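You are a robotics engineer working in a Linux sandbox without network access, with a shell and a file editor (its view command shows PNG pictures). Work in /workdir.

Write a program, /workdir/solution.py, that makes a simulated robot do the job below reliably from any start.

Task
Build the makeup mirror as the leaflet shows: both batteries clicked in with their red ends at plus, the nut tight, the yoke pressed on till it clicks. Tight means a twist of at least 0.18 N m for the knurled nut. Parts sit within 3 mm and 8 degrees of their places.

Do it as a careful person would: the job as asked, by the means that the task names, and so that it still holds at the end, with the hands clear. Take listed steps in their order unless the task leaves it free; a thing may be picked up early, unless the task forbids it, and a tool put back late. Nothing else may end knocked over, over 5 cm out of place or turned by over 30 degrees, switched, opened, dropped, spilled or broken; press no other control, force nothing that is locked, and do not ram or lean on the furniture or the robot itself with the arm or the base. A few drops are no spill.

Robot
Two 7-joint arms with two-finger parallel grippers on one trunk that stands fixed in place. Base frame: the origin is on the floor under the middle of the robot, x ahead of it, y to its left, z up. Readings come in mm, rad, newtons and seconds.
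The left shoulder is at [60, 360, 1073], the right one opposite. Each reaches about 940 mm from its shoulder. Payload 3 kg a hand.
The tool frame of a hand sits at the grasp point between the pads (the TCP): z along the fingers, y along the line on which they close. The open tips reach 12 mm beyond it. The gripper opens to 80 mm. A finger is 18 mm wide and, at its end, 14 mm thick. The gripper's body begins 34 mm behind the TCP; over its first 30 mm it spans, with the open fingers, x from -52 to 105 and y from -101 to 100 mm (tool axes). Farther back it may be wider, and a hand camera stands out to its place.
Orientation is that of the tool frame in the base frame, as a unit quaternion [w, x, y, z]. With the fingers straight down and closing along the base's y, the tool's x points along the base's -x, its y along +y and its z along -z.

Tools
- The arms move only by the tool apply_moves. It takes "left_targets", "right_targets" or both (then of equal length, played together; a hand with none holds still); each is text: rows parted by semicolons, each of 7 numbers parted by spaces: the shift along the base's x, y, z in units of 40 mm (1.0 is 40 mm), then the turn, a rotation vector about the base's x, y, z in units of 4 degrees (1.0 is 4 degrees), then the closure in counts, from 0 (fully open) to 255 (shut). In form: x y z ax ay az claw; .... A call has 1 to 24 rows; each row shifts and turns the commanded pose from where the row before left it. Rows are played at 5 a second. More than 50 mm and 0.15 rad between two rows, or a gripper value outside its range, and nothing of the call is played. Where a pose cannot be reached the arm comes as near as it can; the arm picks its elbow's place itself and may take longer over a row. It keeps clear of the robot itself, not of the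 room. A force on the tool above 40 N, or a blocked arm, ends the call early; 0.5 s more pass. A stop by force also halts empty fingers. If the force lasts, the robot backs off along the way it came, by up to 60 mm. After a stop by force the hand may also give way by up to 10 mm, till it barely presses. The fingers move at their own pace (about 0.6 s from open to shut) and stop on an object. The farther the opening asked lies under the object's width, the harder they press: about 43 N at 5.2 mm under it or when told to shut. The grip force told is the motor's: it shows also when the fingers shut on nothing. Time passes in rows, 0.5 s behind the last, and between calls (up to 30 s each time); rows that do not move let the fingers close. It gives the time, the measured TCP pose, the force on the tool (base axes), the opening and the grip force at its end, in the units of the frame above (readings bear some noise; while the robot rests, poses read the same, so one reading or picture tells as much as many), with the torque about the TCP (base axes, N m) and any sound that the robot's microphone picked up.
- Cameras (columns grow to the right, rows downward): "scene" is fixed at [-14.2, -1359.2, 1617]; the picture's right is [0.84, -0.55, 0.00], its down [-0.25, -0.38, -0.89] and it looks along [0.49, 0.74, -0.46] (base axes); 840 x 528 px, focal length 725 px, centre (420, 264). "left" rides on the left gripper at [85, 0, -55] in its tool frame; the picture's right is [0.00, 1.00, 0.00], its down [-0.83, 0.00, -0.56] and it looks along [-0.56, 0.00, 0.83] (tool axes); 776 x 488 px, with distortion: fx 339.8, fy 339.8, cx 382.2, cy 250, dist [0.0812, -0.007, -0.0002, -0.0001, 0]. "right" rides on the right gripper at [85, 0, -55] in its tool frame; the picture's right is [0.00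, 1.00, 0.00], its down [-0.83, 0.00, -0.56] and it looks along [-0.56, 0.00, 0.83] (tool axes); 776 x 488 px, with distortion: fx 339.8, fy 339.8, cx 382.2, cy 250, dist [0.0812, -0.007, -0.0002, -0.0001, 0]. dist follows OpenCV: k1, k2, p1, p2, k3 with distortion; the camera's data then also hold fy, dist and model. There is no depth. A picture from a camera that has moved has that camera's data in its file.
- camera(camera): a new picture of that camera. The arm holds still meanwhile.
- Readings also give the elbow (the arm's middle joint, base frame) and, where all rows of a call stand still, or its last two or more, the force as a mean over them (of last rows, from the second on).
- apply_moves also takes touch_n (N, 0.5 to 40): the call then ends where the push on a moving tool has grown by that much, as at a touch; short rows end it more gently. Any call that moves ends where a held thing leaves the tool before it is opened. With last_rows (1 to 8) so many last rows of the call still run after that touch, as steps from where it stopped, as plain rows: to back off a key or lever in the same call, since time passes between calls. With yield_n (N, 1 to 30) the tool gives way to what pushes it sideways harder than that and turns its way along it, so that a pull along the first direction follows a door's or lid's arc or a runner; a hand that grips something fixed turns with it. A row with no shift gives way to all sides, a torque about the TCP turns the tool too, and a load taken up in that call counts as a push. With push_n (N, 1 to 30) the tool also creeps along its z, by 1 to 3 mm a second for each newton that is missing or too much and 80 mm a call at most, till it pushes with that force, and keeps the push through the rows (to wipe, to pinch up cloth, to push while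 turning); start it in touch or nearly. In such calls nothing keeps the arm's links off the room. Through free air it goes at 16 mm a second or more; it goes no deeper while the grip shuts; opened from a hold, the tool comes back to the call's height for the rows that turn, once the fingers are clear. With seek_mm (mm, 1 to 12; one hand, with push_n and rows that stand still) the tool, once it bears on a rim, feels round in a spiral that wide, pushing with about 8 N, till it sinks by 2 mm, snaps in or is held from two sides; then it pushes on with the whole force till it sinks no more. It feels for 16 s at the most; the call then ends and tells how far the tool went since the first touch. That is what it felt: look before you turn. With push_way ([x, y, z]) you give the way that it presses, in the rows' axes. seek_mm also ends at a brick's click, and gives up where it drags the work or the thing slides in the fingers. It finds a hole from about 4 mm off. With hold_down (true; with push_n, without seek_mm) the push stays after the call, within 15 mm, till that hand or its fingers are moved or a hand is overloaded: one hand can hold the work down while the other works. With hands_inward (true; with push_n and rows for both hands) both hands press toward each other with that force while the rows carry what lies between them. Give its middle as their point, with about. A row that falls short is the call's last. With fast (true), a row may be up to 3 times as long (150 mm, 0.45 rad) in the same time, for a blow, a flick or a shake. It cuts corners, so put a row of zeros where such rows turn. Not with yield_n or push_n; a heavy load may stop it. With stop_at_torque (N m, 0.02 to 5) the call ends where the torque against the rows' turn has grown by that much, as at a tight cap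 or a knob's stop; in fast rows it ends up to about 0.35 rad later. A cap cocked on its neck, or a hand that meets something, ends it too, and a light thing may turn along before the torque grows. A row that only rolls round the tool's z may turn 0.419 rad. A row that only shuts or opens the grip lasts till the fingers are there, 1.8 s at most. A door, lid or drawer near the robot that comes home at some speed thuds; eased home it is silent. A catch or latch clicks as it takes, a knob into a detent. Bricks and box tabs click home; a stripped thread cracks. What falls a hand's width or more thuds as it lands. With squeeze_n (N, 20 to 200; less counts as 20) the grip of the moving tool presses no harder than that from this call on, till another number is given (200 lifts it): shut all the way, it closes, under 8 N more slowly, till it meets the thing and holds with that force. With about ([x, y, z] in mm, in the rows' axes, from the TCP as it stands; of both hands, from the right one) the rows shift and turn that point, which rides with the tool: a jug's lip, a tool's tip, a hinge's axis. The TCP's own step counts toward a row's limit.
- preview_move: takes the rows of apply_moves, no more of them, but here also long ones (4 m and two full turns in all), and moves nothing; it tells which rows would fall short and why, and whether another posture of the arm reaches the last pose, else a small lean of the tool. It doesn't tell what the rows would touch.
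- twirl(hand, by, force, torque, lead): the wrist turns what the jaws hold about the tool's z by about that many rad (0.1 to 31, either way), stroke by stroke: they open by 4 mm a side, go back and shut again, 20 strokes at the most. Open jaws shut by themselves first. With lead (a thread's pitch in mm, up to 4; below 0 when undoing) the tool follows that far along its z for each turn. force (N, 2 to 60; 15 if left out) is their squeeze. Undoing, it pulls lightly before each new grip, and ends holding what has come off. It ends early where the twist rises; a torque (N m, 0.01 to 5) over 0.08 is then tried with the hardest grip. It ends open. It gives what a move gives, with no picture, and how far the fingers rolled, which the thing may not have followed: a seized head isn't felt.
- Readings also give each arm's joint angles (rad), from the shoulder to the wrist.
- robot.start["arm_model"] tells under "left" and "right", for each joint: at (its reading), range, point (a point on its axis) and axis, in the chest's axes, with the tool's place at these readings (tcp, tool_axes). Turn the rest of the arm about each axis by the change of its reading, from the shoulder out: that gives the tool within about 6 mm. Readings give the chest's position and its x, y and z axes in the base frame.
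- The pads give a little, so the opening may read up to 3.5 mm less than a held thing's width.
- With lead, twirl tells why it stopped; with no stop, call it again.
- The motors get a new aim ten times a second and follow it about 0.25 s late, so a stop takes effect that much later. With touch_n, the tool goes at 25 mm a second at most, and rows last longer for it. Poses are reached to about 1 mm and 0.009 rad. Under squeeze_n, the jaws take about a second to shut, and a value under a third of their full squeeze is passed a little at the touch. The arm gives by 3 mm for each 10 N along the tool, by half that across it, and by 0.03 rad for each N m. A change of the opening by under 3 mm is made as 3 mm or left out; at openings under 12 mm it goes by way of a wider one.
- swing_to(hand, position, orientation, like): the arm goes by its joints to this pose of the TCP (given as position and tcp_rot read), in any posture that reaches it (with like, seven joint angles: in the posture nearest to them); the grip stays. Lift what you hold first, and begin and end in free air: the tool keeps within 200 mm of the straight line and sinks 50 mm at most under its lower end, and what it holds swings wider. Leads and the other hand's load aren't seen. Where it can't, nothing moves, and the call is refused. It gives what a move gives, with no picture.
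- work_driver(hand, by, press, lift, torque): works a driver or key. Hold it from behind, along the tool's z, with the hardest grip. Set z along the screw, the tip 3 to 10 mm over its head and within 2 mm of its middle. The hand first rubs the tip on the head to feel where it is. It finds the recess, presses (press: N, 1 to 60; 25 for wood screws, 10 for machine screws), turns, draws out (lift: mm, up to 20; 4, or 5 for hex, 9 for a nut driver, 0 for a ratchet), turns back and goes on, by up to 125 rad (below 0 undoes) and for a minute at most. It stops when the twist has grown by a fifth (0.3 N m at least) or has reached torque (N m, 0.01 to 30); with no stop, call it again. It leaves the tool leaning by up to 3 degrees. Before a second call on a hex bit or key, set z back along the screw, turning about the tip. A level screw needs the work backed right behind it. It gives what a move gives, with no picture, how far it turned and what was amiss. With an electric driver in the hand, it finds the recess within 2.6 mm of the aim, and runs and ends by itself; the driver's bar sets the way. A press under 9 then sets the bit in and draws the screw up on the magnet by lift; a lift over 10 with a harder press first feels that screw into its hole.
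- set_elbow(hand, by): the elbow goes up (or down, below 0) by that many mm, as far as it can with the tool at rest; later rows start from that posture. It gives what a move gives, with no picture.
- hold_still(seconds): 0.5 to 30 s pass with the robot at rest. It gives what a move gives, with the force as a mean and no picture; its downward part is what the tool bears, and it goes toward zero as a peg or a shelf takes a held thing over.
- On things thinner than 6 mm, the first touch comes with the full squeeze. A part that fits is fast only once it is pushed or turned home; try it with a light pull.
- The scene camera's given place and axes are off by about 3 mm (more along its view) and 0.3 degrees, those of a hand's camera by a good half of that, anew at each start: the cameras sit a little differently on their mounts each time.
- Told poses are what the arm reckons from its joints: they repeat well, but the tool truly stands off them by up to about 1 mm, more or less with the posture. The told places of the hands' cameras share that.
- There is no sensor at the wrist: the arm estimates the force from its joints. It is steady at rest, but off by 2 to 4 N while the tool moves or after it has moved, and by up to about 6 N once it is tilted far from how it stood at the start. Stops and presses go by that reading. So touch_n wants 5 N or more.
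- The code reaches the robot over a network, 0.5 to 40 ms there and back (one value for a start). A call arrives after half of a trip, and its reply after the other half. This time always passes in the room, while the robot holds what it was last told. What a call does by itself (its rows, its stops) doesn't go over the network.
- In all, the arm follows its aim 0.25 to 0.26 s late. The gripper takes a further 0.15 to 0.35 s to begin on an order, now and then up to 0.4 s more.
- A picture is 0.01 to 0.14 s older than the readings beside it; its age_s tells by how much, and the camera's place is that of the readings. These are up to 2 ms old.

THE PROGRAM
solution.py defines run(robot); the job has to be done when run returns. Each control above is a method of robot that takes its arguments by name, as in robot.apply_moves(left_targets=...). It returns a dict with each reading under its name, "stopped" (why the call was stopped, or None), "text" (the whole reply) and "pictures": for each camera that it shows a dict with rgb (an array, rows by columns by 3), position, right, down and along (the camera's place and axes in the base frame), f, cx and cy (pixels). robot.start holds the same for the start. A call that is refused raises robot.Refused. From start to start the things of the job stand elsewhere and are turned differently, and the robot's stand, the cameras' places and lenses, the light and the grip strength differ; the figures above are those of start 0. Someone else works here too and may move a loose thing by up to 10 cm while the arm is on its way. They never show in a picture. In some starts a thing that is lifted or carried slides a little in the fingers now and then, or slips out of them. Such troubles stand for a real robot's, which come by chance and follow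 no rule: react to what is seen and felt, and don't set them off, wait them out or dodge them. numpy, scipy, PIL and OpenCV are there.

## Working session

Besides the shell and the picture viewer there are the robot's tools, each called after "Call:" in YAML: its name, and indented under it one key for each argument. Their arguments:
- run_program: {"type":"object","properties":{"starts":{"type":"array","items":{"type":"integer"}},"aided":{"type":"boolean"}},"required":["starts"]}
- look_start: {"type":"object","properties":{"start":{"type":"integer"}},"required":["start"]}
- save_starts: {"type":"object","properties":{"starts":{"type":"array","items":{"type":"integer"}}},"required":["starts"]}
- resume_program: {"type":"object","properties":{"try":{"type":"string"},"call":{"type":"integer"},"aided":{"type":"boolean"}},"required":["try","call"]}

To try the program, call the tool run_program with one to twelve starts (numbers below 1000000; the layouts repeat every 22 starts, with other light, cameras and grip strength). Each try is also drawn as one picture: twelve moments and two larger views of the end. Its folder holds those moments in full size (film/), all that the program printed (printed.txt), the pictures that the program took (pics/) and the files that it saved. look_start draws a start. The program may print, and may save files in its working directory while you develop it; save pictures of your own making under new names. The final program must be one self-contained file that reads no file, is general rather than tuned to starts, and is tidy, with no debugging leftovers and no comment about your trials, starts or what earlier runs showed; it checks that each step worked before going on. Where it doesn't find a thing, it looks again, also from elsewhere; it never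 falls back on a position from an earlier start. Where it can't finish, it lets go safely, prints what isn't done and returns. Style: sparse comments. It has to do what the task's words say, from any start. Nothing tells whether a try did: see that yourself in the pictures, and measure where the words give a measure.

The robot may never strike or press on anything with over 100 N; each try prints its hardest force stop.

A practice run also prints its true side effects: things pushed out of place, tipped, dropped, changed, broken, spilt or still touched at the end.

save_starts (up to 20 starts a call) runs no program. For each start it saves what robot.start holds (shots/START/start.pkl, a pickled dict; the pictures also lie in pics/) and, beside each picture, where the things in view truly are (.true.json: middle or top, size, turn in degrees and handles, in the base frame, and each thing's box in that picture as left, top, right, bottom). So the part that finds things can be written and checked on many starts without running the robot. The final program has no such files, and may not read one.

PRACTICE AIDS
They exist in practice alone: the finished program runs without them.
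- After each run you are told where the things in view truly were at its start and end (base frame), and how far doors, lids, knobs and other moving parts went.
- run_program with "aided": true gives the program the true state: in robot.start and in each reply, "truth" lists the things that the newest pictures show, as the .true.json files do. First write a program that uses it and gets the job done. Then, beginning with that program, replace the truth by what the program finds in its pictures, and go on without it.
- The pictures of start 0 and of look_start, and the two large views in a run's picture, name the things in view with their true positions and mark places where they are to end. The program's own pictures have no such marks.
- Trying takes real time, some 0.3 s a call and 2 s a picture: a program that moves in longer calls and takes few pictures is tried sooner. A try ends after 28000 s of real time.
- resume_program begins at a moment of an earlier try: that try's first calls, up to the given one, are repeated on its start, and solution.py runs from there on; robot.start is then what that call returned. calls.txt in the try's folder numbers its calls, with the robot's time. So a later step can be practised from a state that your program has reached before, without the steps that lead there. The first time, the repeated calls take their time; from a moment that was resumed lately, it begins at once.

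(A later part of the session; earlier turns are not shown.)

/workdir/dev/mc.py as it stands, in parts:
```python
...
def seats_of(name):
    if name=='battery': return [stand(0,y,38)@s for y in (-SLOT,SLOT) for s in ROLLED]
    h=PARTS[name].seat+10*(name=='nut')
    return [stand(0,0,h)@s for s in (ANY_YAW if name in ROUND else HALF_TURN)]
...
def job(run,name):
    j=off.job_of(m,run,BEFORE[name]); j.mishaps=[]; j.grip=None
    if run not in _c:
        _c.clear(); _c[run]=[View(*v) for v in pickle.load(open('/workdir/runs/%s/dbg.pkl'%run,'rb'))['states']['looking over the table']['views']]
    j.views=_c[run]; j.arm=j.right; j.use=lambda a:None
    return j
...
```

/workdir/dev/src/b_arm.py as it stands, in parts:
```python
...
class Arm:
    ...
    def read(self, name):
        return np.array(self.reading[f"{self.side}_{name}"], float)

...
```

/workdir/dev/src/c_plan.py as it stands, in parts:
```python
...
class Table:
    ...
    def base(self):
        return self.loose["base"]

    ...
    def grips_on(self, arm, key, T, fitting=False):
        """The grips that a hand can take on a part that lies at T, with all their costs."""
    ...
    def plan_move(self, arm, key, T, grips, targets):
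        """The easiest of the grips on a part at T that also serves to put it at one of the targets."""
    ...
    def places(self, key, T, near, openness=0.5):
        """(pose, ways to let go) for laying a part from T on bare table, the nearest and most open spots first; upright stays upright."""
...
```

Call:
run_program:
  starts: [95,96,97,98,99,100,101,102]
  aided: true

```text
start 95: the program ran to its end; ended at 546 s after 397 calls; force stops 0; side effects: none; picture: runs/055_start95/film.png
truly, at the start (base frame, mm): mirror base middle [783.0, -191.0, 794.0], turned -130.0 degrees; battery cover middle [680.0, 264.0, 759.0], turned 67.0 degrees; column middle [785.0, 50.0, 752.0], turned 140.0 degrees; mirror head middle [837.0, -406.0, 813.0], turned -69.0 degrees; battery middle [663.0, 19.0, 755.0], turned -53.0 degrees; battery middle [698.0, 45.0, 755.0], turned 127.0 degrees; knurled nut middle [548.0, 128.0, 746.0], turned 151.0 degrees; yoke middle [582.0, -273.0, 797.0], turned -78.0 degrees; yoke rest middle [582.0, -273.0, 752.0], turned -78.0 degrees; battery rest middle [680.0, 32.0, 746.0], turned -53.0 degrees
truly, at the end (base frame, mm): mirror base middle [782.0, -192.0, 794.0], turned -156.0 degrees; battery cover middle [782.0, -192.0, 775.0], turned -43.0 degrees; column middle [782.0, -192.0, 807.0], turned 45.0 degrees; mirror head middle [783.0, -192.0, 919.0], turned -156.0 degrees; battery middle [793.0, -217.0, 767.0], turned -157.0 degrees; battery middle [771.0, -168.0, 767.0], turned -155.0 degrees; knurled nut middle [782.0, -192.0, 826.0], turned 82.0 degrees; yoke middle [782.0, -192.0, 880.0], turned -156.0 degrees; yoke rest middle [582.0, -274.0, 752.0], turned -80.0 degrees
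the yoke: dropped on purpose
the mirror head: dropped on purpose
The mirror is built.

start 96: the program ran to its end; ended at 695 s after 621 calls; force stops 1, the hardest at 40 N; side effects: none; picture: runs/055_start96/film.png
truly, at the start (base frame, mm): mirror base middle [692.0, -198.0, 794.0], turned 173.0 degrees; battery cover middle [755.0, 148.0, 759.0], turned 139.0 degrees; column middle [738.0, -12.0, 752.0], turned -43.0 degrees; mirror head middle [838.0, -478.0, 813.0], turned -123.0 degrees; battery middle [527.0, 0.0, 755.0], turned -106.0 degrees; battery middle [570.0, -12.0, 755.0], turned 74.0 degrees; knurled nut middle [677.0, 328.0, 746.0], turned 160.0 degrees; yoke middle [633.0, -388.0, 797.0], turned -59.0 degrees; yoke rest middle [633.0, -388.0, 752.0], turned -59.0 degrees; battery rest middle [548.0, -6.0, 746.0], turned -106.0 degrees; mirror rest middle [838.0, -478.0, 779.0], turned -123.0 degrees
truly, at the end (base frame, mm): mirror base middle [679.0, -186.0, 794.0], turned 149.0 degrees; battery cover middle [679.0, -186.0, 775.0], turned 124.0 degrees; column middle [679.0, -186.0, 807.0], turned -75.0 degrees; mirror head middle [679.0, -187.0, 919.0], turned -30.0 degrees; knurled nut middle [679.0, -186.0, 826.0], turned 73.0 degrees; yoke middle [679.0, -186.0, 880.0], turned -30.0 degrees; yoke rest middle [633.0, -389.0, 752.0], turned -60.0 degrees
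the yoke: dropped on purpose
the yoke: the base is not where it was
the mirror head: dropped on purpose
the mirror head: the head is not where it was
The mirror is built.

start 97: the program ran to its end; ended at 825 s after 761 calls; force stops 0; side effects: none; picture: runs/055_start97/film.png
truly, at the start (base frame, mm): mirror base middle [770.0, 76.0, 794.0], turned -2.0 degrees; battery cover middle [753.0, 308.0, 759.0], turned -115.0 degrees; column middle [672.0, -52.0, 752.0], turned -177.0 degrees; mirror head middle [730.0, -387.0, 813.0], turned -94.0 degrees; battery middle [555.0, 45.0, 755.0], turned -78.0 degrees; battery middle [598.0, 54.0, 755.0], turned 102.0 degrees; knurled nut middle [594.0, 298.0, 746.0], turned 47.0 degrees; yoke middle [586.0, -416.0, 797.0], turned -89.0 degrees; battery rest middle [576.0, 50.0, 746.0], turned -78.0 degrees; yoke rest middle [586.0, -416.0, 752.0], turned -89.0 degrees
truly, at the end (base frame, mm): mirror base middle [734.0, 13.0, 794.0], turned 15.0 degrees; battery cover middle [734.0, 12.0, 775.0], turned 50.0 degrees; column middle [734.0, 13.0, 807.0], turned -179.0 degrees; mirror head middle [734.0, 13.0, 919.0], turned 15.0 degrees; knurled nut middle [734.0, 13.0, 826.0], turned -38.0 degrees; yoke middle [734.0, 13.0, 880.0], turned -165.0 degrees; yoke rest middle [585.0, -415.0, 752.0], turned -95.0 degrees; mirror rest middle [730.0, -387.0, 779.0], turned -94.0 degrees
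readying the base: the base's turn was not seen
the yoke: dropped on purpose
the mirror head: dropped on purpose
the mirror head: the head is not where it was
the mirror head: the head is not where it was
The mirror is built.

start 98: the program ran to its end; ended at 556 s after 413 calls; force stops 0; side effects: none; picture: runs/055_start98/film.png
truly, at the start (base frame, mm): mirror base middle [738.0, -209.0, 794.0], turned 2.0 degrees; battery cover middle [781.0, 86.0, 759.0], turned 95.0 degrees; column middle [643.0, -235.0, 752.0], turned 101.0 degrees; mirror head middle [847.0, -400.0, 813.0], turned -98.0 degrees; battery middle [571.0, 15.0, 755.0], turned -94.0 degrees; battery middle [615.0, 12.0, 755.0], turned 86.0 degrees; knurled nut middle [667.0, 197.0, 746.0], turned 63.0 degrees; yoke middle [610.0, -363.0, 797.0], turned -118.0 degrees; yoke rest middle [610.0, -363.0, 752.0], turned -118.0 degrees; battery rest middle [593.0, 14.0, 746.0], turned -94.0 degrees
truly, at the end (base frame, mm): mirror base middle [739.0, -208.0, 794.0], turned 2.0 degrees; battery cover middle [739.0, -207.0, 775.0], turned 128.0 degrees; column middle [739.0, -207.0, 807.0], turned 103.0 degrees; mirror head middle [739.0, -208.0, 919.0], turned 2.0 degrees; knurled nut middle [739.0, -208.0, 826.0], turned 13.0 degrees; yoke middle [739.0, -208.0, 880.0], turned -178.0 degrees; yoke rest middle [610.0, -364.0, 752.0], turned -122.0 degrees
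the yoke: dropped on purpose
the mirror head: dropped on purpose
The mirror is built.

start 99: the program ran to its end; ended at 543 s after 372 calls; force stops 0; side effects: none; picture: runs/055_start99/film.png
truly, at the start (base frame, mm): mirror base middle [691.0, -214.0, 794.0], turned -147.0 degrees; battery cover middle [500.0, -159.0, 759.0], turned 17.0 degrees; column middle [675.0, 206.0, 752.0], turned 72.0 degrees; mirror head middle [704.0, -482.0, 813.0], turned -88.0 degrees; battery middle [586.0, 113.0, 755.0], turned -106.0 degrees; battery middle [629.0, 101.0, 755.0], turned 74.0 degrees; knurled nut middle [576.0, 224.0, 746.0], turned -29.0 degrees; yoke middle [542.0, -436.0, 797.0], turned -104.0 degrees; yoke rest middle [542.0, -436.0, 752.0], turned -104.0 degrees; mirror rest middle [704.0, -482.0, 779.0], turned -88.0 degrees; battery rest middle [607.0, 107.0, 746.0], turned -106.0 degrees
truly, at the end (base frame, mm): mirror base middle [693.0, -214.0, 794.0], turned -148.0 degrees; battery cover middle [694.0, -214.0, 775.0], turned -101.0 degrees; column middle [693.0, -214.0, 807.0], turned -16.0 degrees; mirror head middle [693.0, -214.0, 919.0], turned 32.0 degrees; battery middle [679.0, -191.0, 767.0], turned -149.0 degrees; battery middle [707.0, -237.0, 767.0], turned -149.0 degrees; knurled nut middle [693.0, -214.0, 826.0], turned -83.0 degrees; yoke middle [693.0, -214.0, 880.0], turned -148.0 degrees; yoke rest middle [542.0, -435.0, 752.0], turned -107.0 degrees; mirror rest middle [704.0, -482.0, 779.0], turned -88.0 degrees
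the yoke: dropped on purpose
the mirror head: dropped on purpose
The mirror is built.

start 100: the program ran to its end; ended at 578 s after 491 calls; force stops 0; side effects: none; picture: runs/055_start100/film.png
truly, at the start (base frame, mm): mirror base middle [698.0, -190.0, 794.0], turned -177.0 degrees; battery cover middle [699.0, 260.0, 759.0], turned -6.0 degrees; column middle [637.0, -59.0, 752.0], turned -178.0 degrees; mirror head middle [695.0, -435.0, 813.0], turned -62.0 degrees; battery middle [629.0, 99.0, 755.0], turned -119.0 degrees; battery middle [667.0, 78.0, 755.0], turned 61.0 degrees; knurled nut middle [525.0, 221.0, 746.0], turned 68.0 degrees; yoke middle [525.0, -286.0, 797.0], turned -98.0 degrees; battery rest middle [648.0, 89.0, 746.0], turned -119.0 degrees; yoke rest middle [525.0, -286.0, 752.0], turned -98.0 degrees; mirror rest middle [695.0, -435.0, 779.0], turned -62.0 degrees
truly, at the end (base frame, mm): mirror base middle [699.0, -191.0, 794.0], turned 179.0 degrees; battery cover middle [700.0, -191.0, 775.0], turned -140.0 degrees; column middle [699.0, -191.0, 807.0], turned 166.0 degrees; mirror head middle [699.0, -191.0, 919.0], turned -1.0 degrees; battery middle [699.0, -218.0, 767.0], turned 178.0 degrees; battery middle [700.0, -164.0, 767.0], turned 179.0 degrees; knurled nut middle [699.0, -191.0, 826.0], turned 28.0 degrees; yoke middle [699.0, -191.0, 880.0], turned 179.0 degrees; mirror rest middle [695.0, -435.0, 779.0], turned -62.0 degrees; yoke rest middle [525.0, -286.0, 752.0], turned -102.0 degrees
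the yoke: dropped on purpose
the mirror head: dropped on purpose
The mirror is built.

start 101: the program ran to its end; ended at 1125 s after 824 calls; force stops 2, the hardest at 40 N; side effects: none; picture: runs/055_start101/film.png
truly, at the start (base frame, mm): mirror base middle [781.0, -97.0, 794.0], turned -90.0 degrees; battery cover middle [860.0, 74.0, 759.0], turned 101.0 degrees; column middle [631.0, 170.0, 752.0], turned -17.0 degrees; mirror head middle [842.0, -460.0, 813.0], turned -58.0 degrees; battery middle [633.0, 33.0, 755.0], turned -62.0 degrees; battery middle [672.0, 53.0, 755.0], turned 118.0 degrees; knurled nut middle [678.0, 314.0, 746.0], turned -11.0 degrees; yoke middle [627.0, -371.0, 797.0], turned -58.0 degrees; yoke rest middle [627.0, -371.0, 752.0], turned -58.0 degrees; mirror rest middle [842.0, -460.0, 779.0], turned -58.0 degrees; battery rest middle [653.0, 43.0, 746.0], turned -62.0 degrees
truly, at the end (base frame, mm): mirror base middle [747.0, -28.0, 794.0], turned -116.0 degrees; battery cover middle [748.0, -28.0, 775.0], turned 15.0 degrees; column middle [747.0, -28.0, 807.0], turned -75.0 degrees; mirror head middle [878.0, -318.0, 748.0], turned -112.0 degrees; knurled nut middle [747.0, -28.0, 826.0], turned -92.0 degrees; yoke middle [747.0, -28.0, 880.0], turned -115.0 degrees; yoke rest middle [627.0, -371.0, 752.0], turned -62.0 degrees
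the cover: the cover could not be gripped where it was
the yoke: dropped on purpose
the mirror head: dropped on purpose
the mirror head: the head could not be gripped where it was
the mirror head: the head could not be gripped where it was
the mirror head: the head could not be gripped where it was
the mirror head: the head could not be gripped where it was
the mirror head: the head could not be gripped where it was
the mirror head: the head could not be gripped where it was
the mirror head: stopped in row 24 (right hand): the force on the tool passed its limit
the mirror head: stopped in row 11 (right hand): the force on the tool passed its limit
the mirror head: the head could not be gripped where it was
Not done: the mirror head, putting the head's rest back

start 102: the program ran to its end; ended at 759 s after 821 calls; force stops 0; side effects: none; picture: runs/055_start102/film.png
truly, at the start (base frame, mm): mirror base middle [772.0, -267.0, 794.0], turned 180.0 degrees; battery cover middle [603.0, -152.0, 759.0], turned -88.0 degrees; column middle [784.0, -86.0, 752.0], turned 49.0 degrees; mirror head middle [831.0, -477.0, 813.0], turned -90.0 degrees; battery middle [693.0, 65.0, 755.0], turned -126.0 degrees; battery middle [729.0, 39.0, 755.0], turned 54.0 degrees; knurled nut middle [562.0, 210.0, 746.0], turned 111.0 degrees; yoke middle [629.0, -481.0, 797.0], turned -60.0 degrees; yoke rest middle [629.0, -481.0, 752.0], turned -60.0 degrees; battery rest middle [711.0, 52.0, 746.0], turned -126.0 degrees; mirror leaflet middle [931.0, 174.0, 873.0], turned -104.0 degrees
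truly, at the end (base frame, mm): mirror base middle [773.0, -265.0, 794.0], turned 170.0 degrees; battery cover middle [773.0, -264.0, 775.0], turned 165.0 degrees; column middle [773.0, -264.0, 807.0], turned 24.0 degrees; mirror head middle [774.0, -265.0, 919.0], turned 172.0 degrees; battery middle [768.0, -291.0, 767.0], turned 170.0 degrees; battery middle [778.0, -238.0, 767.0], turned 171.0 degrees; knurled nut middle [773.0, -265.0, 826.0], turned 58.0 degrees; yoke middle [773.0, -265.0, 880.0], turned 172.0 degrees; yoke rest middle [629.0, -481.0, 752.0], turned -64.0 degrees
the cover: stopped in row 2 (right hand): the held thing left the tool; the comma
the yoke: dropped on purpose
the yoke: the yoke is not where it was
the mirror head: dropped on purpose
the mirror head: stopped in row 5 (right hand): the held thing left the tool; the comma
The mirror is built.
```

```bash
cd /workdir; dev/lg 055_start101 . 150 | grep -E "TROUBLE|shove|relay|base goes|=====|note " | head -60; echo; dev/lg 055_start97 . 170 | grep -v "\] way\|^ " | head -50
```

```text
[8] note leaflet (1015.6 105.6 740.3) -84.0 
[8] note base (780.3 -98.6 740.7) 7.9 err (-0.8 -1.5 1.2) yaw -82.1
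[8] note head (841.2 -460.5 814.4) 121.6 err (-0.8 -0.5 1.4) yaw -0.4
[8] note yoke (627.1 -371.8 751.8) 122.2 err (0.1 -0.8 0.3) yaw 0.2
[8] note cover (859.7 72.2 739.9) -0.2 err (-0.4 -1.8 0.4)
[8] note battery 1 (632.9 31.9 754.5) -61.7 err (-0.1 -1.1 -0.5) yaw 0.3
[8] note battery 2 (672.0 51.9 754.7) 117.5 err (0.0 -1.1 -0.3) yaw -0.5
[8] note nut (676.3 312.3 739.9) -0.0 err (-1.7 -1.7 -0.1)
[8] note column (630.2 168.9 739.6) -0.0 err (-0.8 -1.1 0.1)
[8] ===== looking over the table
[11] base goes by -40.0 -20.0 -5.0
[38] ===== readying the base
[74] note battery 2 (715.4 -113.6 766.5) -95.0 err (0.4 0.4 -0.5) yaw -0.0
[74] ===== the first battery
[109] note battery 1 (768.4 -118.4 765.3) -95.5 err (0.4 0.6 -1.7) yaw 0.5
[109] ===== the second battery
[113] shoves [(26, 'base', '(22.6 -128.0)'), (26, 'base', '(15.6 -88.6)'), (27, 'base', '(8.7 -49.2)'), (27, 'base', '(25.0 -43.3)')]
[115] shove base (725.9 -30.9 761.1) (22.6 -128.0 0.0)
[126] TROUBLE the cover the cover could not be gripped where it was
[141] note base (764.5 -226.2 740.3) 0.3 err (-0.7 -0.1 0.8) yaw -88.7
[153] note cover (860.3 73.1 740.4) -0.3 err (0.2 -1.0 0.9)
[171] relay left 1 5 (725.0 -70.0 740.0)
[225] note cover (765.9 -226.1 756.4) -90.5 err (-0.1 -1.3 0.9)
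[225] ===== the cover
[255] note column (762.8 -227.6 794.1) -91.0 err (-0.1 -0.5 -0.4)
[255] ===== the column
[273] relay left 1 5 (590.0 -40.0 740.0)
[326] note nut (762.5 -228.1 829.3) -90.6 err (-0.5 -1.0 -0.7)
[326] ===== the nut
[386] ===== tightening the nut
[393] ===== reading the blade
[412] TROUBLE the yoke dropped on purpose
[428] note yoke (730.0 -261.6 779.6) -93.6 err (-0.0 -0.8 -0.9) yaw 0.4
[444] relay right 1 16 (695.0 -505.0 739.7)
[500] note yoke (765.3 -227.0 833.6) 76.4 err (0.1 -0.8 -0.9) yaw -0.6
[500] ===== the yoke
[519] TROUBLE the mirror head dropped on purpose
[534] note head (877.9 -317.7 748.9) 67.8 err (-0.1 0.3 0.9) yaw -0.2
[534] shoves [(38, 'base', '(-65.0 112.6)'), (42, 'base', '(-45.0 77.9)'), (49, 'base', '(-25.0 43.3)'), (56, 'base', '(38.3 32.1)')]
[536] shove base (809.7 -301.5 785.8) (-65.0 112.6 0.0)
[546] TROUBLE the mirror head the head could not be gripped where it was
[561] note base (711.5 -124.4 740.5) -110.6 err (0.0 -0.5 1.0) yaw 0.4
[576] note head (877.5 -317.5 748.5) 68.1 err (-0.5 0.5 0.5) yaw 0.1
[576] shoves [(37, 'base', '(50.0 0.0)'), (38, 'base', '(-8.7 49.2)'), (38, 'base', '(47.0 17.1)'), (39, 'base', '(47.0 -17.1)')]
[578] shove base (624.4 -124.2 786.9) (50.0 0.0 0.0)
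[587] TROUBLE the mirror head the head could not be gripped where it was
[602] note base (746.5 -124.7 740.4) -112.0 err (0.3 -0.8 0.9) yaw 0.0
[617] note head (878.2 -318.2 748.9) 68.3 err (0.2 -0.2 0.9) yaw 0.3
[617] shoves [(39, 'base', '(-15.6 88.6)'), (39, 'base', '(-8.7 49.2)'), (40, 'base', '(38.3 32.1)'), (40, 'base', '(50.0 0.0)')]
[619] shove base (762.6 -210.4 757.0) (-15.6 88.6 0.0)
[628] TROUBLE the mirror head the head could not be gripped where it was
[645] note base (732.9 -49.2 740.4) -113.2 err (0.6 -0.3 0.9) yaw -0.2
[660] note head (878.2 -318.0 749.1) 67.7 err (0.2 0.0 1.1) yaw -0.3
[660] shoves [(35, 'base', '(38.3 -32.1)'), (36, 'base', '(25.0 -43.3)'), (39, 'base', '(45.0 -77.9)'), (46, 'base', '(65.0 -112.6)')]
[662] shove base (666.8 6.6 787.3) (38.3 -32.1 0.0)
[671] TROUBLE the mirror head the head could not be gripped where it was
[686] note base (757.1 -71.0 740.3) -114.4 err (0.9 -0.9 0.8) yaw -0.4
[704] note head (877.7 -317.8 748.9) 68.2 err (-0.3 0.2 0.9) yaw 0.2
[704] shoves [(38, 'base', '(25.0 -43.3)'), (39, 'base', '(-8.7 49.2)'), (42, 'base', '(-25.0 43.3)'), (43, 'base', '(-38.3 32.1)')]
[706] shove base (714.3 3.8 787.3) (25.0 -43.3 0.0)

[1]   mv l t2 6 (569.7 149.8 1030.0) y0 e (-0.3 -0.2 0.0) 0.1 F (-1.9 0.1 -0.2) Tz 0.04 w79.9  
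[2] look l 
[2] calib left (4.22 -0.66 -3.59 -0.10 0.03 0.06) 0.88
[4]   mv l t5 15 (530.2 150.0 1380.3) y-0 e (0.2 0.0 0.3) 0.5 F (1.1 0.4 0.4) Tz 0.17 w79.9  
[5]   mv r t7 4 (570.2 -129.7 1030.1) y-0 e (0.2 0.3 0.1) 0.3 F (-1.4 -1.3 1.7) Tz 0.17 w79.9  
[6] look r 
[7]   mv r t10 11 (569.7 -460.6 1030.0) y0 e (-0.3 -0.6 0.0) 0.3 F (-1.3 0.9 0.3) Tz 0.16 w79.9  
[8] look r 
[8] calib right (2.56 -0.36 -2.42 0.10 -0.01 -0.04) 0.93
[8] wall 585.0
[8] sightings leaflet 0.78 (904.4 140.5 741.3) z0.87 0.53 (902.9 140.3 741.8) z0.87 0.31 (902.2 176.6 739.9) z0.87
[8] note leaflet (904.4 140.5 741.3) -83.3 
[8] sightings base 0.59 (770.5 74.6 739.2) z1.00
[8] note base (770.5 74.6 739.2) -1.8 err (0.2 -1.3 -0.3) yaw 0.2
[8] sightings head 0.72 (728.8 -387.7 812.7) z1.00 0.16 (728.9 -376.8 813.1) z1.00 0.06 (710.5 -427.1 813.1) z1.00
[8] note head (728.8 -387.7 812.7) 85.8 err (-1.2 -0.7 -0.3) yaw -0.2
[8] sightings yoke 0.51 (584.5 -416.3 751.6) z1.00 0.07 (586.2 -395.3 752.2) z1.00
[8] note yoke (584.5 -416.3 751.6) 90.6 err (-1.4 -0.2 0.1) yaw -0.4
[8] sightings cover 0.76 (753.6 307.3 738.9) z1.00 0.52 (752.8 307.3 740.2) z1.00 0.22 (747.0 305.2 740.1) z1.00
[8] note cover (753.6 307.3 738.9) -0.1 err (0.5 -0.7 -0.6)
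[8] sightings battery 0.75 (554.8 44.9 754.2) z1.00 0.74 (598.3 53.0 754.0) z1.00 0.12 (575.5 28.8 755.1) z1.00
[8] note battery 1 (554.8 44.9 754.2) -78.2 err (-0.2 -0.1 -0.8) yaw -0.2
[8] note battery 2 (598.3 53.0 754.0) 101.6 err (0.3 -1.0 -1.0) yaw -0.4
[8] sightings nut 0.79 (593.5 298.0 740.2) z1.00 0.11 (588.8 288.0 740.1) z1.00 0.09 (583.4 298.7 740.0) z1.00
[8] note nut (593.5 298.0 740.2) -0.0 err (-0.5 -0.0 0.2)
[8] sightings column 0.63 (671.8 -52.8 739.4) z1.00 0.04 (697.3 82.2 740.0) z1.00 0.04 (697.9 62.3 740.0) z1.00
[8] note column (671.8 -52.8 739.4) 0.0 err (-0.2 -0.8 -0.1)
[8] ===== looking over the table
[10]   mv r t36 21 (714.5 40.5 918.4) y32 e (0.7 1.3 -0.4) 0.2 F (-1.5 -1.0 0.8) Tz 0.06 w79.9  
[11] look r base (770 76 794) y-2 t0
[11] turn 0.00 base (770.1 74.9 739.6) -1.8 err (-0.0 -1.0 0.1) yaw 0.2
[13]   mv r t40 13 (803.9 -88.8 941.8) y101 e (-0.3 -0.6 0.8) 0.1 F (-2.2 0.1 0.4) Tz -0.30 w79.9  
[14] look r 
[14] turn 0.27 base (770.6 75.2 739.1) -0.1 err (0.3 -0.9 -0.4) yaw 1.9
[16]   mv r t44 19 (751.6 63.5 930.0) y-148 e (0.3 -0.3 -0.9) 0.4 F (-0.1 -0.8 -1.1) Tz -0.09 w79.9  
[17] look r base (770 76 794) y-2 t0
[17] turn 0.85 base (770.7 75.7 738.8) -0.3 err (0.4 -0.4 -0.7) yaw 1.7
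[17] measure 0.88 base (770.8 76.3 740.3) -2.1 err (0.6 0.1 0.8) yaw -0.1
[17] base goes by -50.0 -50.0 20.0
[19] plan right base 4.3 w 11.8 yaw -167 tilt 15 yaw -147 tilt 15
[22]   mv r t49 6 (770.4 75.9 894.8) y-167 e (-0.2 -0.1 0.5) 0.2 F (-1.1 -1.1 -1.6) Tz 0.08 w79.9  
[23] look r base (770 76 794) y-2 t0
[23] measure 0.81 base (771.1 76.3 740.3) -2.2 err (1.1 0.2 0.8) yaw -0.2
[24]   mv r t50 5 (770.4 76.4 846.4) y-167 e (-0.4 0.3 0.1) 0.2 F (-0.1 -0.8 0.3) Tz -0.06 w79.9  
[25] look r base (770 76 794) y-2 t0
[25] measure 0.78 base (771.0 75.5 739.9) -2.2 err (1.2 -0.5 0.4) yaw -0.2
[26]   mv r t52 2 (770.3 76.3 846.2) y-167 e (-0.1 -0.1 -0.2) 0.1 F (0.0 -0.8 0.3) Tz -0.06 w39.9  
[27]   mv r t54 7 (770.8 75.5 824.4) y-167 e (0.0 0.2 0.1) 0.2 F (-0.2 -1.1 -0.1) Tz -0.04 w39.9 touch_n=10 
[28]   mv r t55 2 (770.7 75.8 824.5) y-167 e (-0.1 0.3 0.1) 0.2 F (-0.3 0.4 0.4) Tz 0.03 w11.2  
[29]   mv r t56 5 (770.6 74.9 848.0) y-167 e (-0.1 -0.9 -1.5) 0.2 F (-0.4 0.0 -10.2) Tz -0.01 w11.2  
```

```bash
cd /workdir; dev/lg 055_start97 . 170 | grep -v "\] way\|^ " | sed -n 51,100p | grep -v " mv l"; grep -h "\] turn " runs/05[45]*/log.txt | awk '{print $3}' | sort | uniq -c | tr '\n' ' '
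```

```text
[30] look r base (770 75 818) y-2 t0
[30] hold base 0.74 0.74 (0.1 0.1 0.2 0.0 -0.2 0.1) (0.1 0.1 0.3 0.0 -0.2 0.1)
[30] held base (770.6 75.4 763.4) -2.2 err (1.0 0.1 -0.1) yaw -0.2
[34]   mv r t59 7 (720.3 25.8 845.5) y-147 e (0.3 0.1 0.6) 0.5 F (-0.5 0.3 -9.8) Tz -0.07 w11.2  
[35] look r ..|battery (598 54 755) y102 t9
[35] hold base 0.76 0.76 (0.2 0.1 0.2 0.1 -0.2 0.1) (0.1 0.1 0.2 0.1 -0.2 0.1)
[35] held base (721.4 26.4 760.9) 17.5 err (1.1 0.2 -0.6) yaw -0.5
[36]   mv r t60 1 (719.7 26.0 841.5) y-147 e (-0.2 0.3 0.6) 0.2 F (-1.3 -0.1 -9.3) Tz 0.04 w11.2 touch_n=10 
[37]   mv r t63 9 (720.2 25.8 824.8) y-147 e (0.5 -0.2 1.9) 0.3 F (0.4 1.9 -2.2) Tz -0.08 w11.2 touch_n=10 
[38]   mv r t64 2 (720.2 25.5 824.7) y-147 e (0.0 -0.3 -0.1) 0.3 F (-1.1 -0.2 -0.7) Tz -0.24 w29.0  
[39]   mv r t66 5 (720.1 25.3 867.4) y-147 e (-0.1 -0.2 -2.3) 0.5 F (-1.4 0.1 -1.0) Tz -0.14 w29.0  
[40]   mv r t67 2 (720.1 25.3 867.3) y-147 e (0.0 0.0 -0.1) 0.0 F (-1.3 0.2 -1.0) Tz -0.14 w79.9  
[41] look r ..|battery (598 54 755) y102 t9
[41] measure 0.80 base (720.6 26.2 740.1) 17.7 err (0.7 0.1 0.6) yaw -0.3
[44]   mv r t74 27 (700.1 14.5 931.9) y30 e (-0.9 0.7 0.1) 0.0 F (-0.5 0.2 0.1) Tz 0.07 w79.9  
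[45] look r 
[45] turn 0.00 base (718.8 28.3 740.3) 17.7 err (-84.1 -23.7 0.8) yaw 0.7
[47]   mv r t77 11 (726.1 2.9 931.8) y100 e (0.6 -0.6 0.0) 0.2 F (-1.2 0.7 -0.2) Tz -0.01 w79.9  
[48] look r base (803 52 794) y17 t0
[48] turn 0.00 base (724.4 21.7 740.3) 17.7 err (-78.5 -30.3 0.8) yaw 0.7
[50]   mv r t81 17 (700.6 16.0 932.2) y-150 e (-0.7 0.3 0.3) 0.4 F (-0.5 -0.4 -1.3) Tz -0.32 w79.9  
[51] look r 
[51] turn 0.00 base (722.6 24.3 740.3) 17.7 err (-80.2 -27.8 0.8) yaw 0.7
[54]   mv r t89 34 (703.6 42.3 931.6) y-40 e (1.3 1.9 -0.2) 0.4 F (-1.4 0.0 0.3) Tz -0.02 w79.9  
[55] look r 
[55] turn 0.00 base (722.7 24.1 740.4) 17.7 err (-80.2 -28.0 0.9) yaw 0.7
[55] TROUBLE readying the base the base's turn was not seen
[57]   mv r t92 2 (703.8 42.1 931.7) y-39 e (0.0 0.0 0.0) 0.0 F (-1.5 0.1 0.4) Tz -0.02 w79.9  
[58]   mv r t93 5 (703.8 42.1 962.0) y-39 e (-0.1 -0.1 0.3) 0.0 F (-1.9 -0.9 0.5) Tz 0.04 w79.9  
[60]   mv r t95 6 (641.9 82.7 971.9) y-37 e (-0.5 -0.7 -0.0) 0.2 F (0.0 0.0 -0.9) Tz -0.02 w79.9  
[61] look r 
[63]   mv r t98 11 (669.9 4.0 985.6) y23 e (-0.4 0.4 0.4) 0.4 F (-1.8 0.4 0.4) Tz -0.02 w79.9  
[64] look r 
[66]   mv r t100 11 (710.5 -70.7 971.8) y83 e (0.4 -0.5 -0.1) 0.2 F (-2.0 0.6 0.4) Tz 0.09 w79.9  
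[67] look r 
[67] sightings base 0.53 (802.9 52.0 739.0) z1.00
[69]   mv r t103 8 (773.6 14.7 892.2) y52 e (-0.2 1.0 -0.0) 0.1 F (-1.0 0.7 1.4) Tz -0.19 w79.9  
[70] look r base (803 52 794) y17 t0
[70] confirm 0.66 0.63
[70] note base (802.9 52.1 740.3) 7.4 err (-0.4 0.0 0.8) yaw -9.6
[72]   mv r t105 6 (745.2 17.4 920.6) y29 e (0.5 -1.6 0.7) 0.5 F (-0.8 0.2 -1.0) Tz -0.04 w79.9  
[73] look r base (803 52 794) y17 t0
[73] turn 0.00 base (802.4 51.7 739.8) 7.4 err (-0.7 -0.3 0.3) yaw -9.6
[76]   mv r t111 26 (784.0 43.2 930.5) y-151 e (0.8 1.2 -1.4) 0.4 F (-0.9 -0.2 -0.7) Tz -0.20 w79.9  
[77] look r base (803 52 794) y17 t0
[77] turn 0.72 base (803.0 52.2 739.0) 19.0 err (-0.4 0.0 -0.5) yaw 2.0
[77] measure 0.86 base (803.5 53.0 740.5) 16.5 err (0.3 0.8 1.0) yaw -0.5
[77] base goes by -70.0 -40.0 5.0
[79] plan right base 7.4 w 11.8 yaw -179 tilt 30 yaw -174 tilt 30
[82]   mv r t116 7 (802.9 52.2 895.9) y-179 e (-0.2 -0.3 1.4) 0.1 F (0.9 0.0 -1.5) Tz -0.15 w79.9  
      6 0.00       1 0.25       1 0.26       1 0.27       1 0.30       1 0.39       1 0.49       1 0.50       1 0.51       1 0.56       4 0.61       2 0.62       1 0.64       3 0.65       3 0.66       1 0.67       4 0.68       1 0.70       1 0.71       3 0.72       1 0.75       4 0.77       2 0.78       2 0.79       2 0.81       1 0.82       2 0.83       1 0.85       1 0.88       1 0.90       2 0.91       1 0.92       1 0.96       1 0.98 
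```

```bash
cd /workdir; cat dev/mc.py; cat dev/rs; sed -n 374,400p dev/src/a_vision.py; dev/lg 055_start101 '^\[706' 190 | grep -B3 "force on the tool passed" | head -30
```

```text
# offline Monte Carlo of the regrasp planner: mc.py name count [seed]
exec(open('/workdir/dev/dv.py').read())
import time,collections
RUNS=['028_start%d'%s for s in (9,11,12,13,14,15,17,18,19,20)]+['026_start%d'%s for s in (0,5,6,7)]
BEFORE={'battery':'readying the base','cover':'the second battery','column':'the cover','nut':'the column','yoke':'reading the blade','head':'the yoke'}
off.Fake.preview_move=lambda s,**k:{'text':'every row is in reach'}
class Done(Exception): pass
def seats_of(name):
    if name=='battery': return [stand(0,y,38)@s for y in (-SLOT,SLOT) for s in ROLLED]
    h=PARTS[name].seat+10*(name=='nut')
    return [stand(0,0,h)@s for s in (ANY_YAW if name in ROUND else HALF_TURN)]
_c={}
def job(run,name):
    j=off.job_of(m,run,BEFORE[name]); j.mishaps=[]; j.grip=None
    if run not in _c:
        _c.clear(); _c[run]=[View(*v) for v in pickle.load(open('/workdir/runs/%s/dbg.pkl'%run,'rb'))['states']['looking over the table']['views']]
    j.views=_c[run]; j.arm=j.right; j.use=lambda a:None
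    return j
def trial(run,name,rng,lay,given=None):
    j=job(run,name); key='battery 1' if name=='battery' else name
    a,b=j.loose[key][:3,3],j.base[:3,3]; tree=cKDTree(j.obstacles(key)[:,:2])
    while True:
        spot=(a+rng.uniform(0,1.1)*(b-a)+rng.normal(size=3)*45)*(1,1,0); T=laid_at(name,frame(rotation=turn(Z,rng.uniform(0,360)))@lay,spot)
        if spot[0]>540 and tree.query(apply(T,SKINS[name])[:,:2])[0].min()>2.5: break
    if name=='battery' and rng.random()<.5:   # rolls till it meets something
        d=T[:3,1]*rng.choice([-1,1])
        for _ in range(120):
            if tree.query(apply(shifted(T,d),SKINS[name])[:,:2])[0].min()<1.5 or T[0,3]<540: break
            T=shifted(T,d)
    T=T if given is None else given; j.loose[key]=T; steps=[]
    def pick(k,g): steps.append('w%.0f'%g.width); j.last=g
    def put_down(place,ways): j.loose[key]=place; steps.append('put')
    def shove(k):
        p=j.plan_shove(j.right,k)
        if p is None: raise m.Trouble('x')
        steps.append('shove-'+p[0][:4]); j.loose[p[0]]=shifted(j.loose[p[0]],p[2]-10*unit(p[2]))
        targets[:]=[j.base@s for s in seats_of(name)]
    targets=[]
    j.shove=shove; j.pick,j.put_down=pick,put_down; j.pull_rest=lambda t:None; t=time.time()
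    class Again(Exception): pass
    def shove2(k): shove(k); raise Again
    j.shove=shove2; r=None
    for _ in range(4):
        try: j.fetch([key],seats_of(name)); r=' '.join(steps); break
        except Again: pass
        except m.Trouble as e: break
    r=r or 'FAIL '+' '.join(steps)
    return r,time.time()-t,T
if __name__=='__main__':
    name=sys.argv[1]; rng=np.random.default_rng(int(sys.argv[3]) if len(sys.argv)>3 else 0)
    lays=[l for l,_ in PARTS[name].lays]
    lays={"head":lays[2:],'yoke':lays[1:]}.get(name,lays)
    C=collections.defaultdict(list)
    for run in RUNS:
        for i,lay in enumerate(lays):
            for _ in range(int(sys.argv[2])):
                r,t,T=trial(run,name,rng,lay); C[i,r].append(t)
                if 'FAIL' in r: print(run,name,i,r,T[:3,3].round(),round(heading(T[:,0])),'%.0fs'%t,flush=True)
    for k in sorted(C): print(name,k,len(C[k]),'t mean %.1f max %.1f'%(np.mean(C[k]),np.max(C[k])))
#!/bin/bash
# rs RUN TAG FIRSTSTEP [ROOT] [DROPS] : build a resuming program; prints the call number
cd /workdir; cat > dev/src/x2.py <<EOT

def run(robot):
    robot=Counting(robot); job=resumed(robot,'$1','$2','${4:-$1}'); t=_time.time()
    steps=job.steps(); steps=steps[[s[0] for s in steps].index('$3'):]
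    DROPS.update(${5:-dict()})
    try: work(job, steps)
    except Exception: log(traceback.format_exc()); print(traceback.format_exc()[-400:])
    log('real time %.0f'%(_time.time()-t)); dump()
EOT
dev/mk x2; grep "===== $2" runs/$1/log.txt
YOKE = [post(10.45, 0.3, 20.7)] + [solid for s in SIDES for solid in (
    Box((60.2 * s, 76 * s), (-8.45, 8.45), (72.5, 91.3), "xz"), Stroke((76 * s, -8, 91.3), (76 * s, 8, 91.3)),
    *[Cylinder(yoke_arc(s * a), yoke_arc(s * (a + 10)), 4.06, "s") for a in range(5, 80, 10)])]
HEAD = [across(57.8, 5), across(53.75, 8.2, "ab"), across(43.6, 8.2, "ab", solid=False)] + [
    Box((56 * s, 71.6 * s), (-3.8, 3.8), (-7.3, 7.3)) for s in SIDES]


def ramp(values, low, high):
    return np.clip((values - low) / (high - low), 0, 1)


def wood_colour(view):
    x, y = np.mgrid[520:900:8, -620:340:8]
    points = np.c_[x.ravel(), y.ravel(), np.full(x.size, TABLE)]
    u, v = view.project(points[view.sees(points)]).astype(int).T
    colours = view.picture["rgb"][v, u].astype(float)
    warmth = (colours[:, 0] + 4) / (colours[:, 2] + 4)
    return np.median(colours[warmth > 0.8 * np.percentile(warmth, 90)], 0)


def colour_maps(rgb, wood):
    """How much each pixel looks like each material, judged against the table's wood."""
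    smooth = cv2.GaussianBlur(rgb.astype(np.float32), (0, 0), 0.8)
    r, g, b = cv2.split(np.log((smooth + 4) / np.float32(wood + 4)))
    hue, warmth = r - 2 * g + b, (r - b) / 2
    plain = ramp(warmth, -0.14, -0.22) * ramp(hue, 0.2, 0.1)
    maps = dict(copper=ramp(hue, 0.05, 0.12) * ramp(hue, 0.6, 0.4) * ramp(warmth, -0.25, -0.15),
[791] shoves [(42, 'base', '(-25.0 43.3)'), (43, 'base', '(-38.3 32.1)')]
[793] shove base (811.2 -141.2 757.0) (-25.0 43.3 0.0)
[795] way False False 0 19 [905. 905. 905. 905. 905. 905. 905. 905. 950. 965. 950.]
[796]   mv r t1079 27 (810.2 -139.2 921.7) y-120 e (-1.0 2.0 94.7) 0.5 F (-0.1 -1.1 1.2) Tz -0.04 w79.4  ['stopped in row 24: the force on the tool passed its limit at 40 N (the readings are
[796] TROUBLE the mirror head stopped in row 24: the force on the tool passed its limit at 40 N (the readings are from after the stop); the commanded pose is now the measured one
--
[799] shoves [(43, 'base', '(-38.3 32.1)'), (44, 'base', '(-25.0 43.3)')]
[801] shove base (834.3 -121.8 757.0) (-38.3 32.1 0.0)
[803] way False False 0 19 [959. 959. 950. 935.]
[804]   mv r t1091 13 (834.3 -122.0 908.5) y-100 e (-0.0 -0.2 81.5) 0.5 F (0.5 -1.7 -0.7) Tz -0.16 w79.4  ['stopped in row 11: the force on the tool passed its limit at 40 N (the readings ar
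[804] TROUBLE the mirror head stopped in row 11: the force on the tool passed its limit at 40 N (the readings are from after the stop); the commanded pose is now the measured one
```

```bash
cd /workdir; cat dev/dv.py | head -30; cat dev/off.py; grep -H "relay\|shove \|base goes" runs/0[345]*_start{13,35,57,79,101}/log.txt 2>/dev/null | cut -c1-120 | head -40
```

```text
# dev: load the views of a run with truth
import sys,glob,json,pickle,os; sys.path.insert(0,'/workdir/dev')
import off, numpy as np, cv2
from PIL import Image
m=off.load(); m.log=lambda *a:None
globals().update({k:v for k,v in m.__dict__.items() if not k.startswith('__')})
np.set_printoptions(precision=2,suppress=True,linewidth=170)
def rundir(run): return sorted(glob.glob('/workdir/runs/%s'%run) or glob.glob('/workdir/runs/%s*'%run))[0]
def pic(f):
    p=json.load(open(f[:-4]+'.json')); p['rgb']=np.array(Image.open(f).convert('RGB')); return p
class Run:
    def __init__(s,run):
        s.dir=rundir(run); s.d=pickle.load(open(s.dir+'/dbg.pkl','rb'))
        s.files=[(f[:-5]+'.png',json.load(open(f))) for f in sorted(glob.glob(s.dir+'/pics/*.json')) if 'scene' not in f and 'true' not in f]
        s.calls={v['call']:v for v in s.d['views']}
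    def view(s,call):
        v=s.calls[call]; c=[(f,j) for f,j in s.files if v['side'] in os.path.basename(f)]
        f=min(c,key=lambda fj:norm(np.array(fj[1]['position'])-v['at'])+1e-4*abs(int(os.path.basename(fj[0])[:3])-call))[0]
        V=View(pic(f),v['pose'],v['tool'],[(fingers(v['width']),v['tool'])]); V.truth=v['truth']; V.file=f; V.width=v['width']; V.call=call; return V
    def fits(s,name=None): return [f for f in s.d['fits'] if name is None or f['name'].startswith(name)]
def overlay(v,items,size=500,pad=1.2,rot=True,dots=True):
    Q=[]
    for solids,T in items:
        eye=apply(inv(T),v.eye); W=apply(T,outline(solids,eye,norm(eye)/90)[0]); Q.append(v.project(W[v.sees(W)]))
    q=np.concatenate(Q)
    if len(q)==0: return np.zeros((size,size,3),np.uint8)
    mid=(q.min(0)+q.max(0))/2; k=size/(max((q.max(0)-q.min(0)).max(),30)*pad)*(-1 if rot else 1)
    M=np.array([[k,0,size/2-k*mid[0]],[0,k,size/2-k*mid[1]]])
    im=cv2.warpAffine(v.picture['rgb'],M,(size,size),flags=cv2.INTER_CUBIC)
    if dots:
import sys,pickle,importlib.util,numpy as np,os
def load(path='/workdir/solution.py'):
    spec=importlib.util.spec_from_file_location('sol',path); m=importlib.util.module_from_spec(spec); sys.modules['sol']=m; spec.loader.exec_module(m)
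    m.log=lambda *a: print(*a)
    return m
class Fake:
    Refused=Exception
    def __init__(s,start): s.start=pickle.load(open('/workdir/shots/%d/start.pkl'%start,'rb')); s.truth=[]
def job_of(m,run,tag):
    d=pickle.load(open('/workdir/runs/%s/dbg.pkl'%run,'rb')); st=d['states'][tag]
    j=m.Job(Fake(int(run.split('start')[1])%22)); j.__dict__.update(st['job'])
    for a in (j.left,j.right): a.__dict__.update(st['arms'][a.side])
    return j
def true_job(m,s):
    import layouts
    L=layouts.layout(s); j=m.Job(Fake(s)); j.wall=520.
    def P(n,z): t=L[n]; return m.frame((*t['centre'][:2],z),m.turn(m.Z,t['yaw']))
    j.loose={'base':P('mirror base',740),'cover':P('battery cover',740),'column':P('column',740),'nut':P('knurled nut',740),'yoke':P('yoke',752),'head':P('mirror head',813),'battery 1':P('b0',755),'battery 2':P('b1',755)}
    j.rests={'yoke':j.loose['yoke'],'head':j.loose['head'],'battery':P('battery rest',755)}
    f='/workdir/dev/leaflets.pkl'
    if os.path.exists(f) and s%22 in pickle.load(open(f,'rb')): j.loose['leaflet']=pickle.load(open(f,'rb'))[s%22]
    return j
runs/031_start13/log.txt:[11] base goes by -40.0 -10.0 -15.0
runs/032_start13/log.txt:[11] base goes by -40.0 -10.0 -15.0
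runs/042_start57/log.txt:[11] base goes by -40.0 -10.0 -10.0
runs/042_start57/log.txt:[118] relay left 1 5 (635.0 -220.0 740.0)
runs/042_start57/log.txt:[220] relay left 1 5 (590.0 -40.0 740.0)
runs/055_start101/log.txt:[11] base goes by -40.0 -20.0 -5.0
runs/055_start101/log.txt:[115] shove base (725.9 -30.9 761.1) (22.6 -128.0 0.0)
runs/055_start101/log.txt:[171] relay left 1 5 (725.0 -70.0 740.0)
runs/055_start101/log.txt:[273] relay left 1 5 (590.0 -40.0 740.0)
runs/055_start101/log.txt:[444] relay right 1 16 (695.0 -505.0 739.7)
runs/055_start101/log.txt:[536] shove base (809.7 -301.5 785.8) (-65.0 112.6 0.0)
runs/055_start101/log.txt:[578] shove base (624.4 -124.2 786.9) (50.0 0.0 0.0)
runs/055_start101/log.txt:[619] shove base (762.6 -210.4 757.0) (-15.6 88.6 0.0)
runs/055_start101/log.txt:[662] shove base (666.8 6.6 787.3) (38.3 -32.1 0.0)
runs/055_start101/log.txt:[706] shove base (714.3 3.8 787.3) (25.0 -43.3 0.0)
runs/055_start101/log.txt:[750] shove base (789.5 -189.0 757.0) (-8.7 49.2 0.0)
runs/055_start101/log.txt:[793] shove base (811.2 -141.2 757.0) (-25.0 43.3 0.0)
runs/055_start101/log.txt:[801] shove base (834.3 -121.8 757.0) (-38.3 32.1 0.0)
runs/055_start101/log.txt:[809] shove base (811.2 -141.2 757.0) (-25.0 43.3 0.0)
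```

```bash
cd /workdir; cat > /tmp/t1.py <<'E'
exec(open('/workdir/dev/mc.py').read().split("if __name__")[0])
import matplotlib
E
python3 -c "import matplotlib" ; cat > /tmp/t1.py <<'E'
exec(open('/workdir/dev/mc.py').read().split("if __name__")[0])
for run in ('055_start101','042_start57'):
    j=job(run,'cover'); T=j.loose['cover']; targets=[j.base@s for s in seats_of('cover')]
    print(run,{k:v[:2,3].round() for k,v in j.loose.items()})
    for arm in (j.left,j.right):
        g=list(j.grips_on(arm,'cover',T)); print(arm.side,len(g),[(round(x.cost),x.width,x.fits) for x in g][:12])
    g=list(j.grips_on(j.left,'cover',T))
    for place,ways in itertools.islice(j.places('cover',T,T[:3,3]),14):
        print(place[:2,3].round(),'R',any(j.grips_on(j.right,'cover',place,fitting=True)),'Rany',any(j.grips_on(j.right,'cover',place)),'L %.0f'%j.plan_move(j.left,'cover',T,g,ways).cost)
E
python3 /tmp/t1.py
```

```text
055_start101 {'leaflet': array([1016.,  106.]), 'head': array([ 841., -460.]), 'head rest': array([ 841., -460.]), 'yoke': array([ 627., -372.]), 'yoke rest': array([ 627., -372.]), 'cover': array([860.,  72.]), 'nut': array([676., 312.]), 'column': array([630., 169.]), 'battery rest': array([652.,  42.]), 'base': array([ 741., -116.])}
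left 13 [(2, 26.6, True), (2, 26.6, True), (3, 26.6, True), (3, 26.6, True), (4, 26.6, True), (4, 26.6, True), (4, 26.6, True), (5, 26.6, True), (5, 26.6, True), (6, 26.6, True), (6, 26.6, False), (6, 26.6, False)]
right 0 []
[ 815. -250.] R True Rany True L inf
[ 770. -265.] R True Rany True L inf
[ 710. -265.] R True Rany True L inf
[ 755. -310.] R True Rany True L inf
[ 725. -520.] R True Rany True L inf
042_start57 {'leaflet': array([1018.,  107.]), 'head': array([ 841., -460.]), 'head rest': array([ 841., -460.]), 'yoke': array([ 627., -371.]), 'yoke rest': array([ 627., -371.]), 'cover': array([860.,  74.]), 'nut': array([678., 315.]), 'column': array([631., 170.]), 'battery rest': array([653.,  44.]), 'base': array([ 742., -106.])}
left 13 [(2, 26.6, True), (2, 26.6, True), (3, 26.6, True), (3, 26.6, True), (3, 26.6, True), (4, 26.6, True), (4, 26.6, True), (5, 26.6, True), (5, 26.6, True), (6, 26.6, True), (6, 26.6, False), (7, 26.6, False)]
right 0 []
[ 815. -250.] R True Rany True L inf
[ 770. -265.] R True Rany True L inf
[ 695. -250.] R True Rany True L 8
[ 635. -220.] R True Rany True L 2
[ 755. -310.] R True Rany True L inf
[ 725. -520.] R True Rany True L infTraceback (most recent call last):
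  File "<string>", line 1, in <module>
    import matplotlib
ModuleNotFoundError: No module named 'matplotlib'
```

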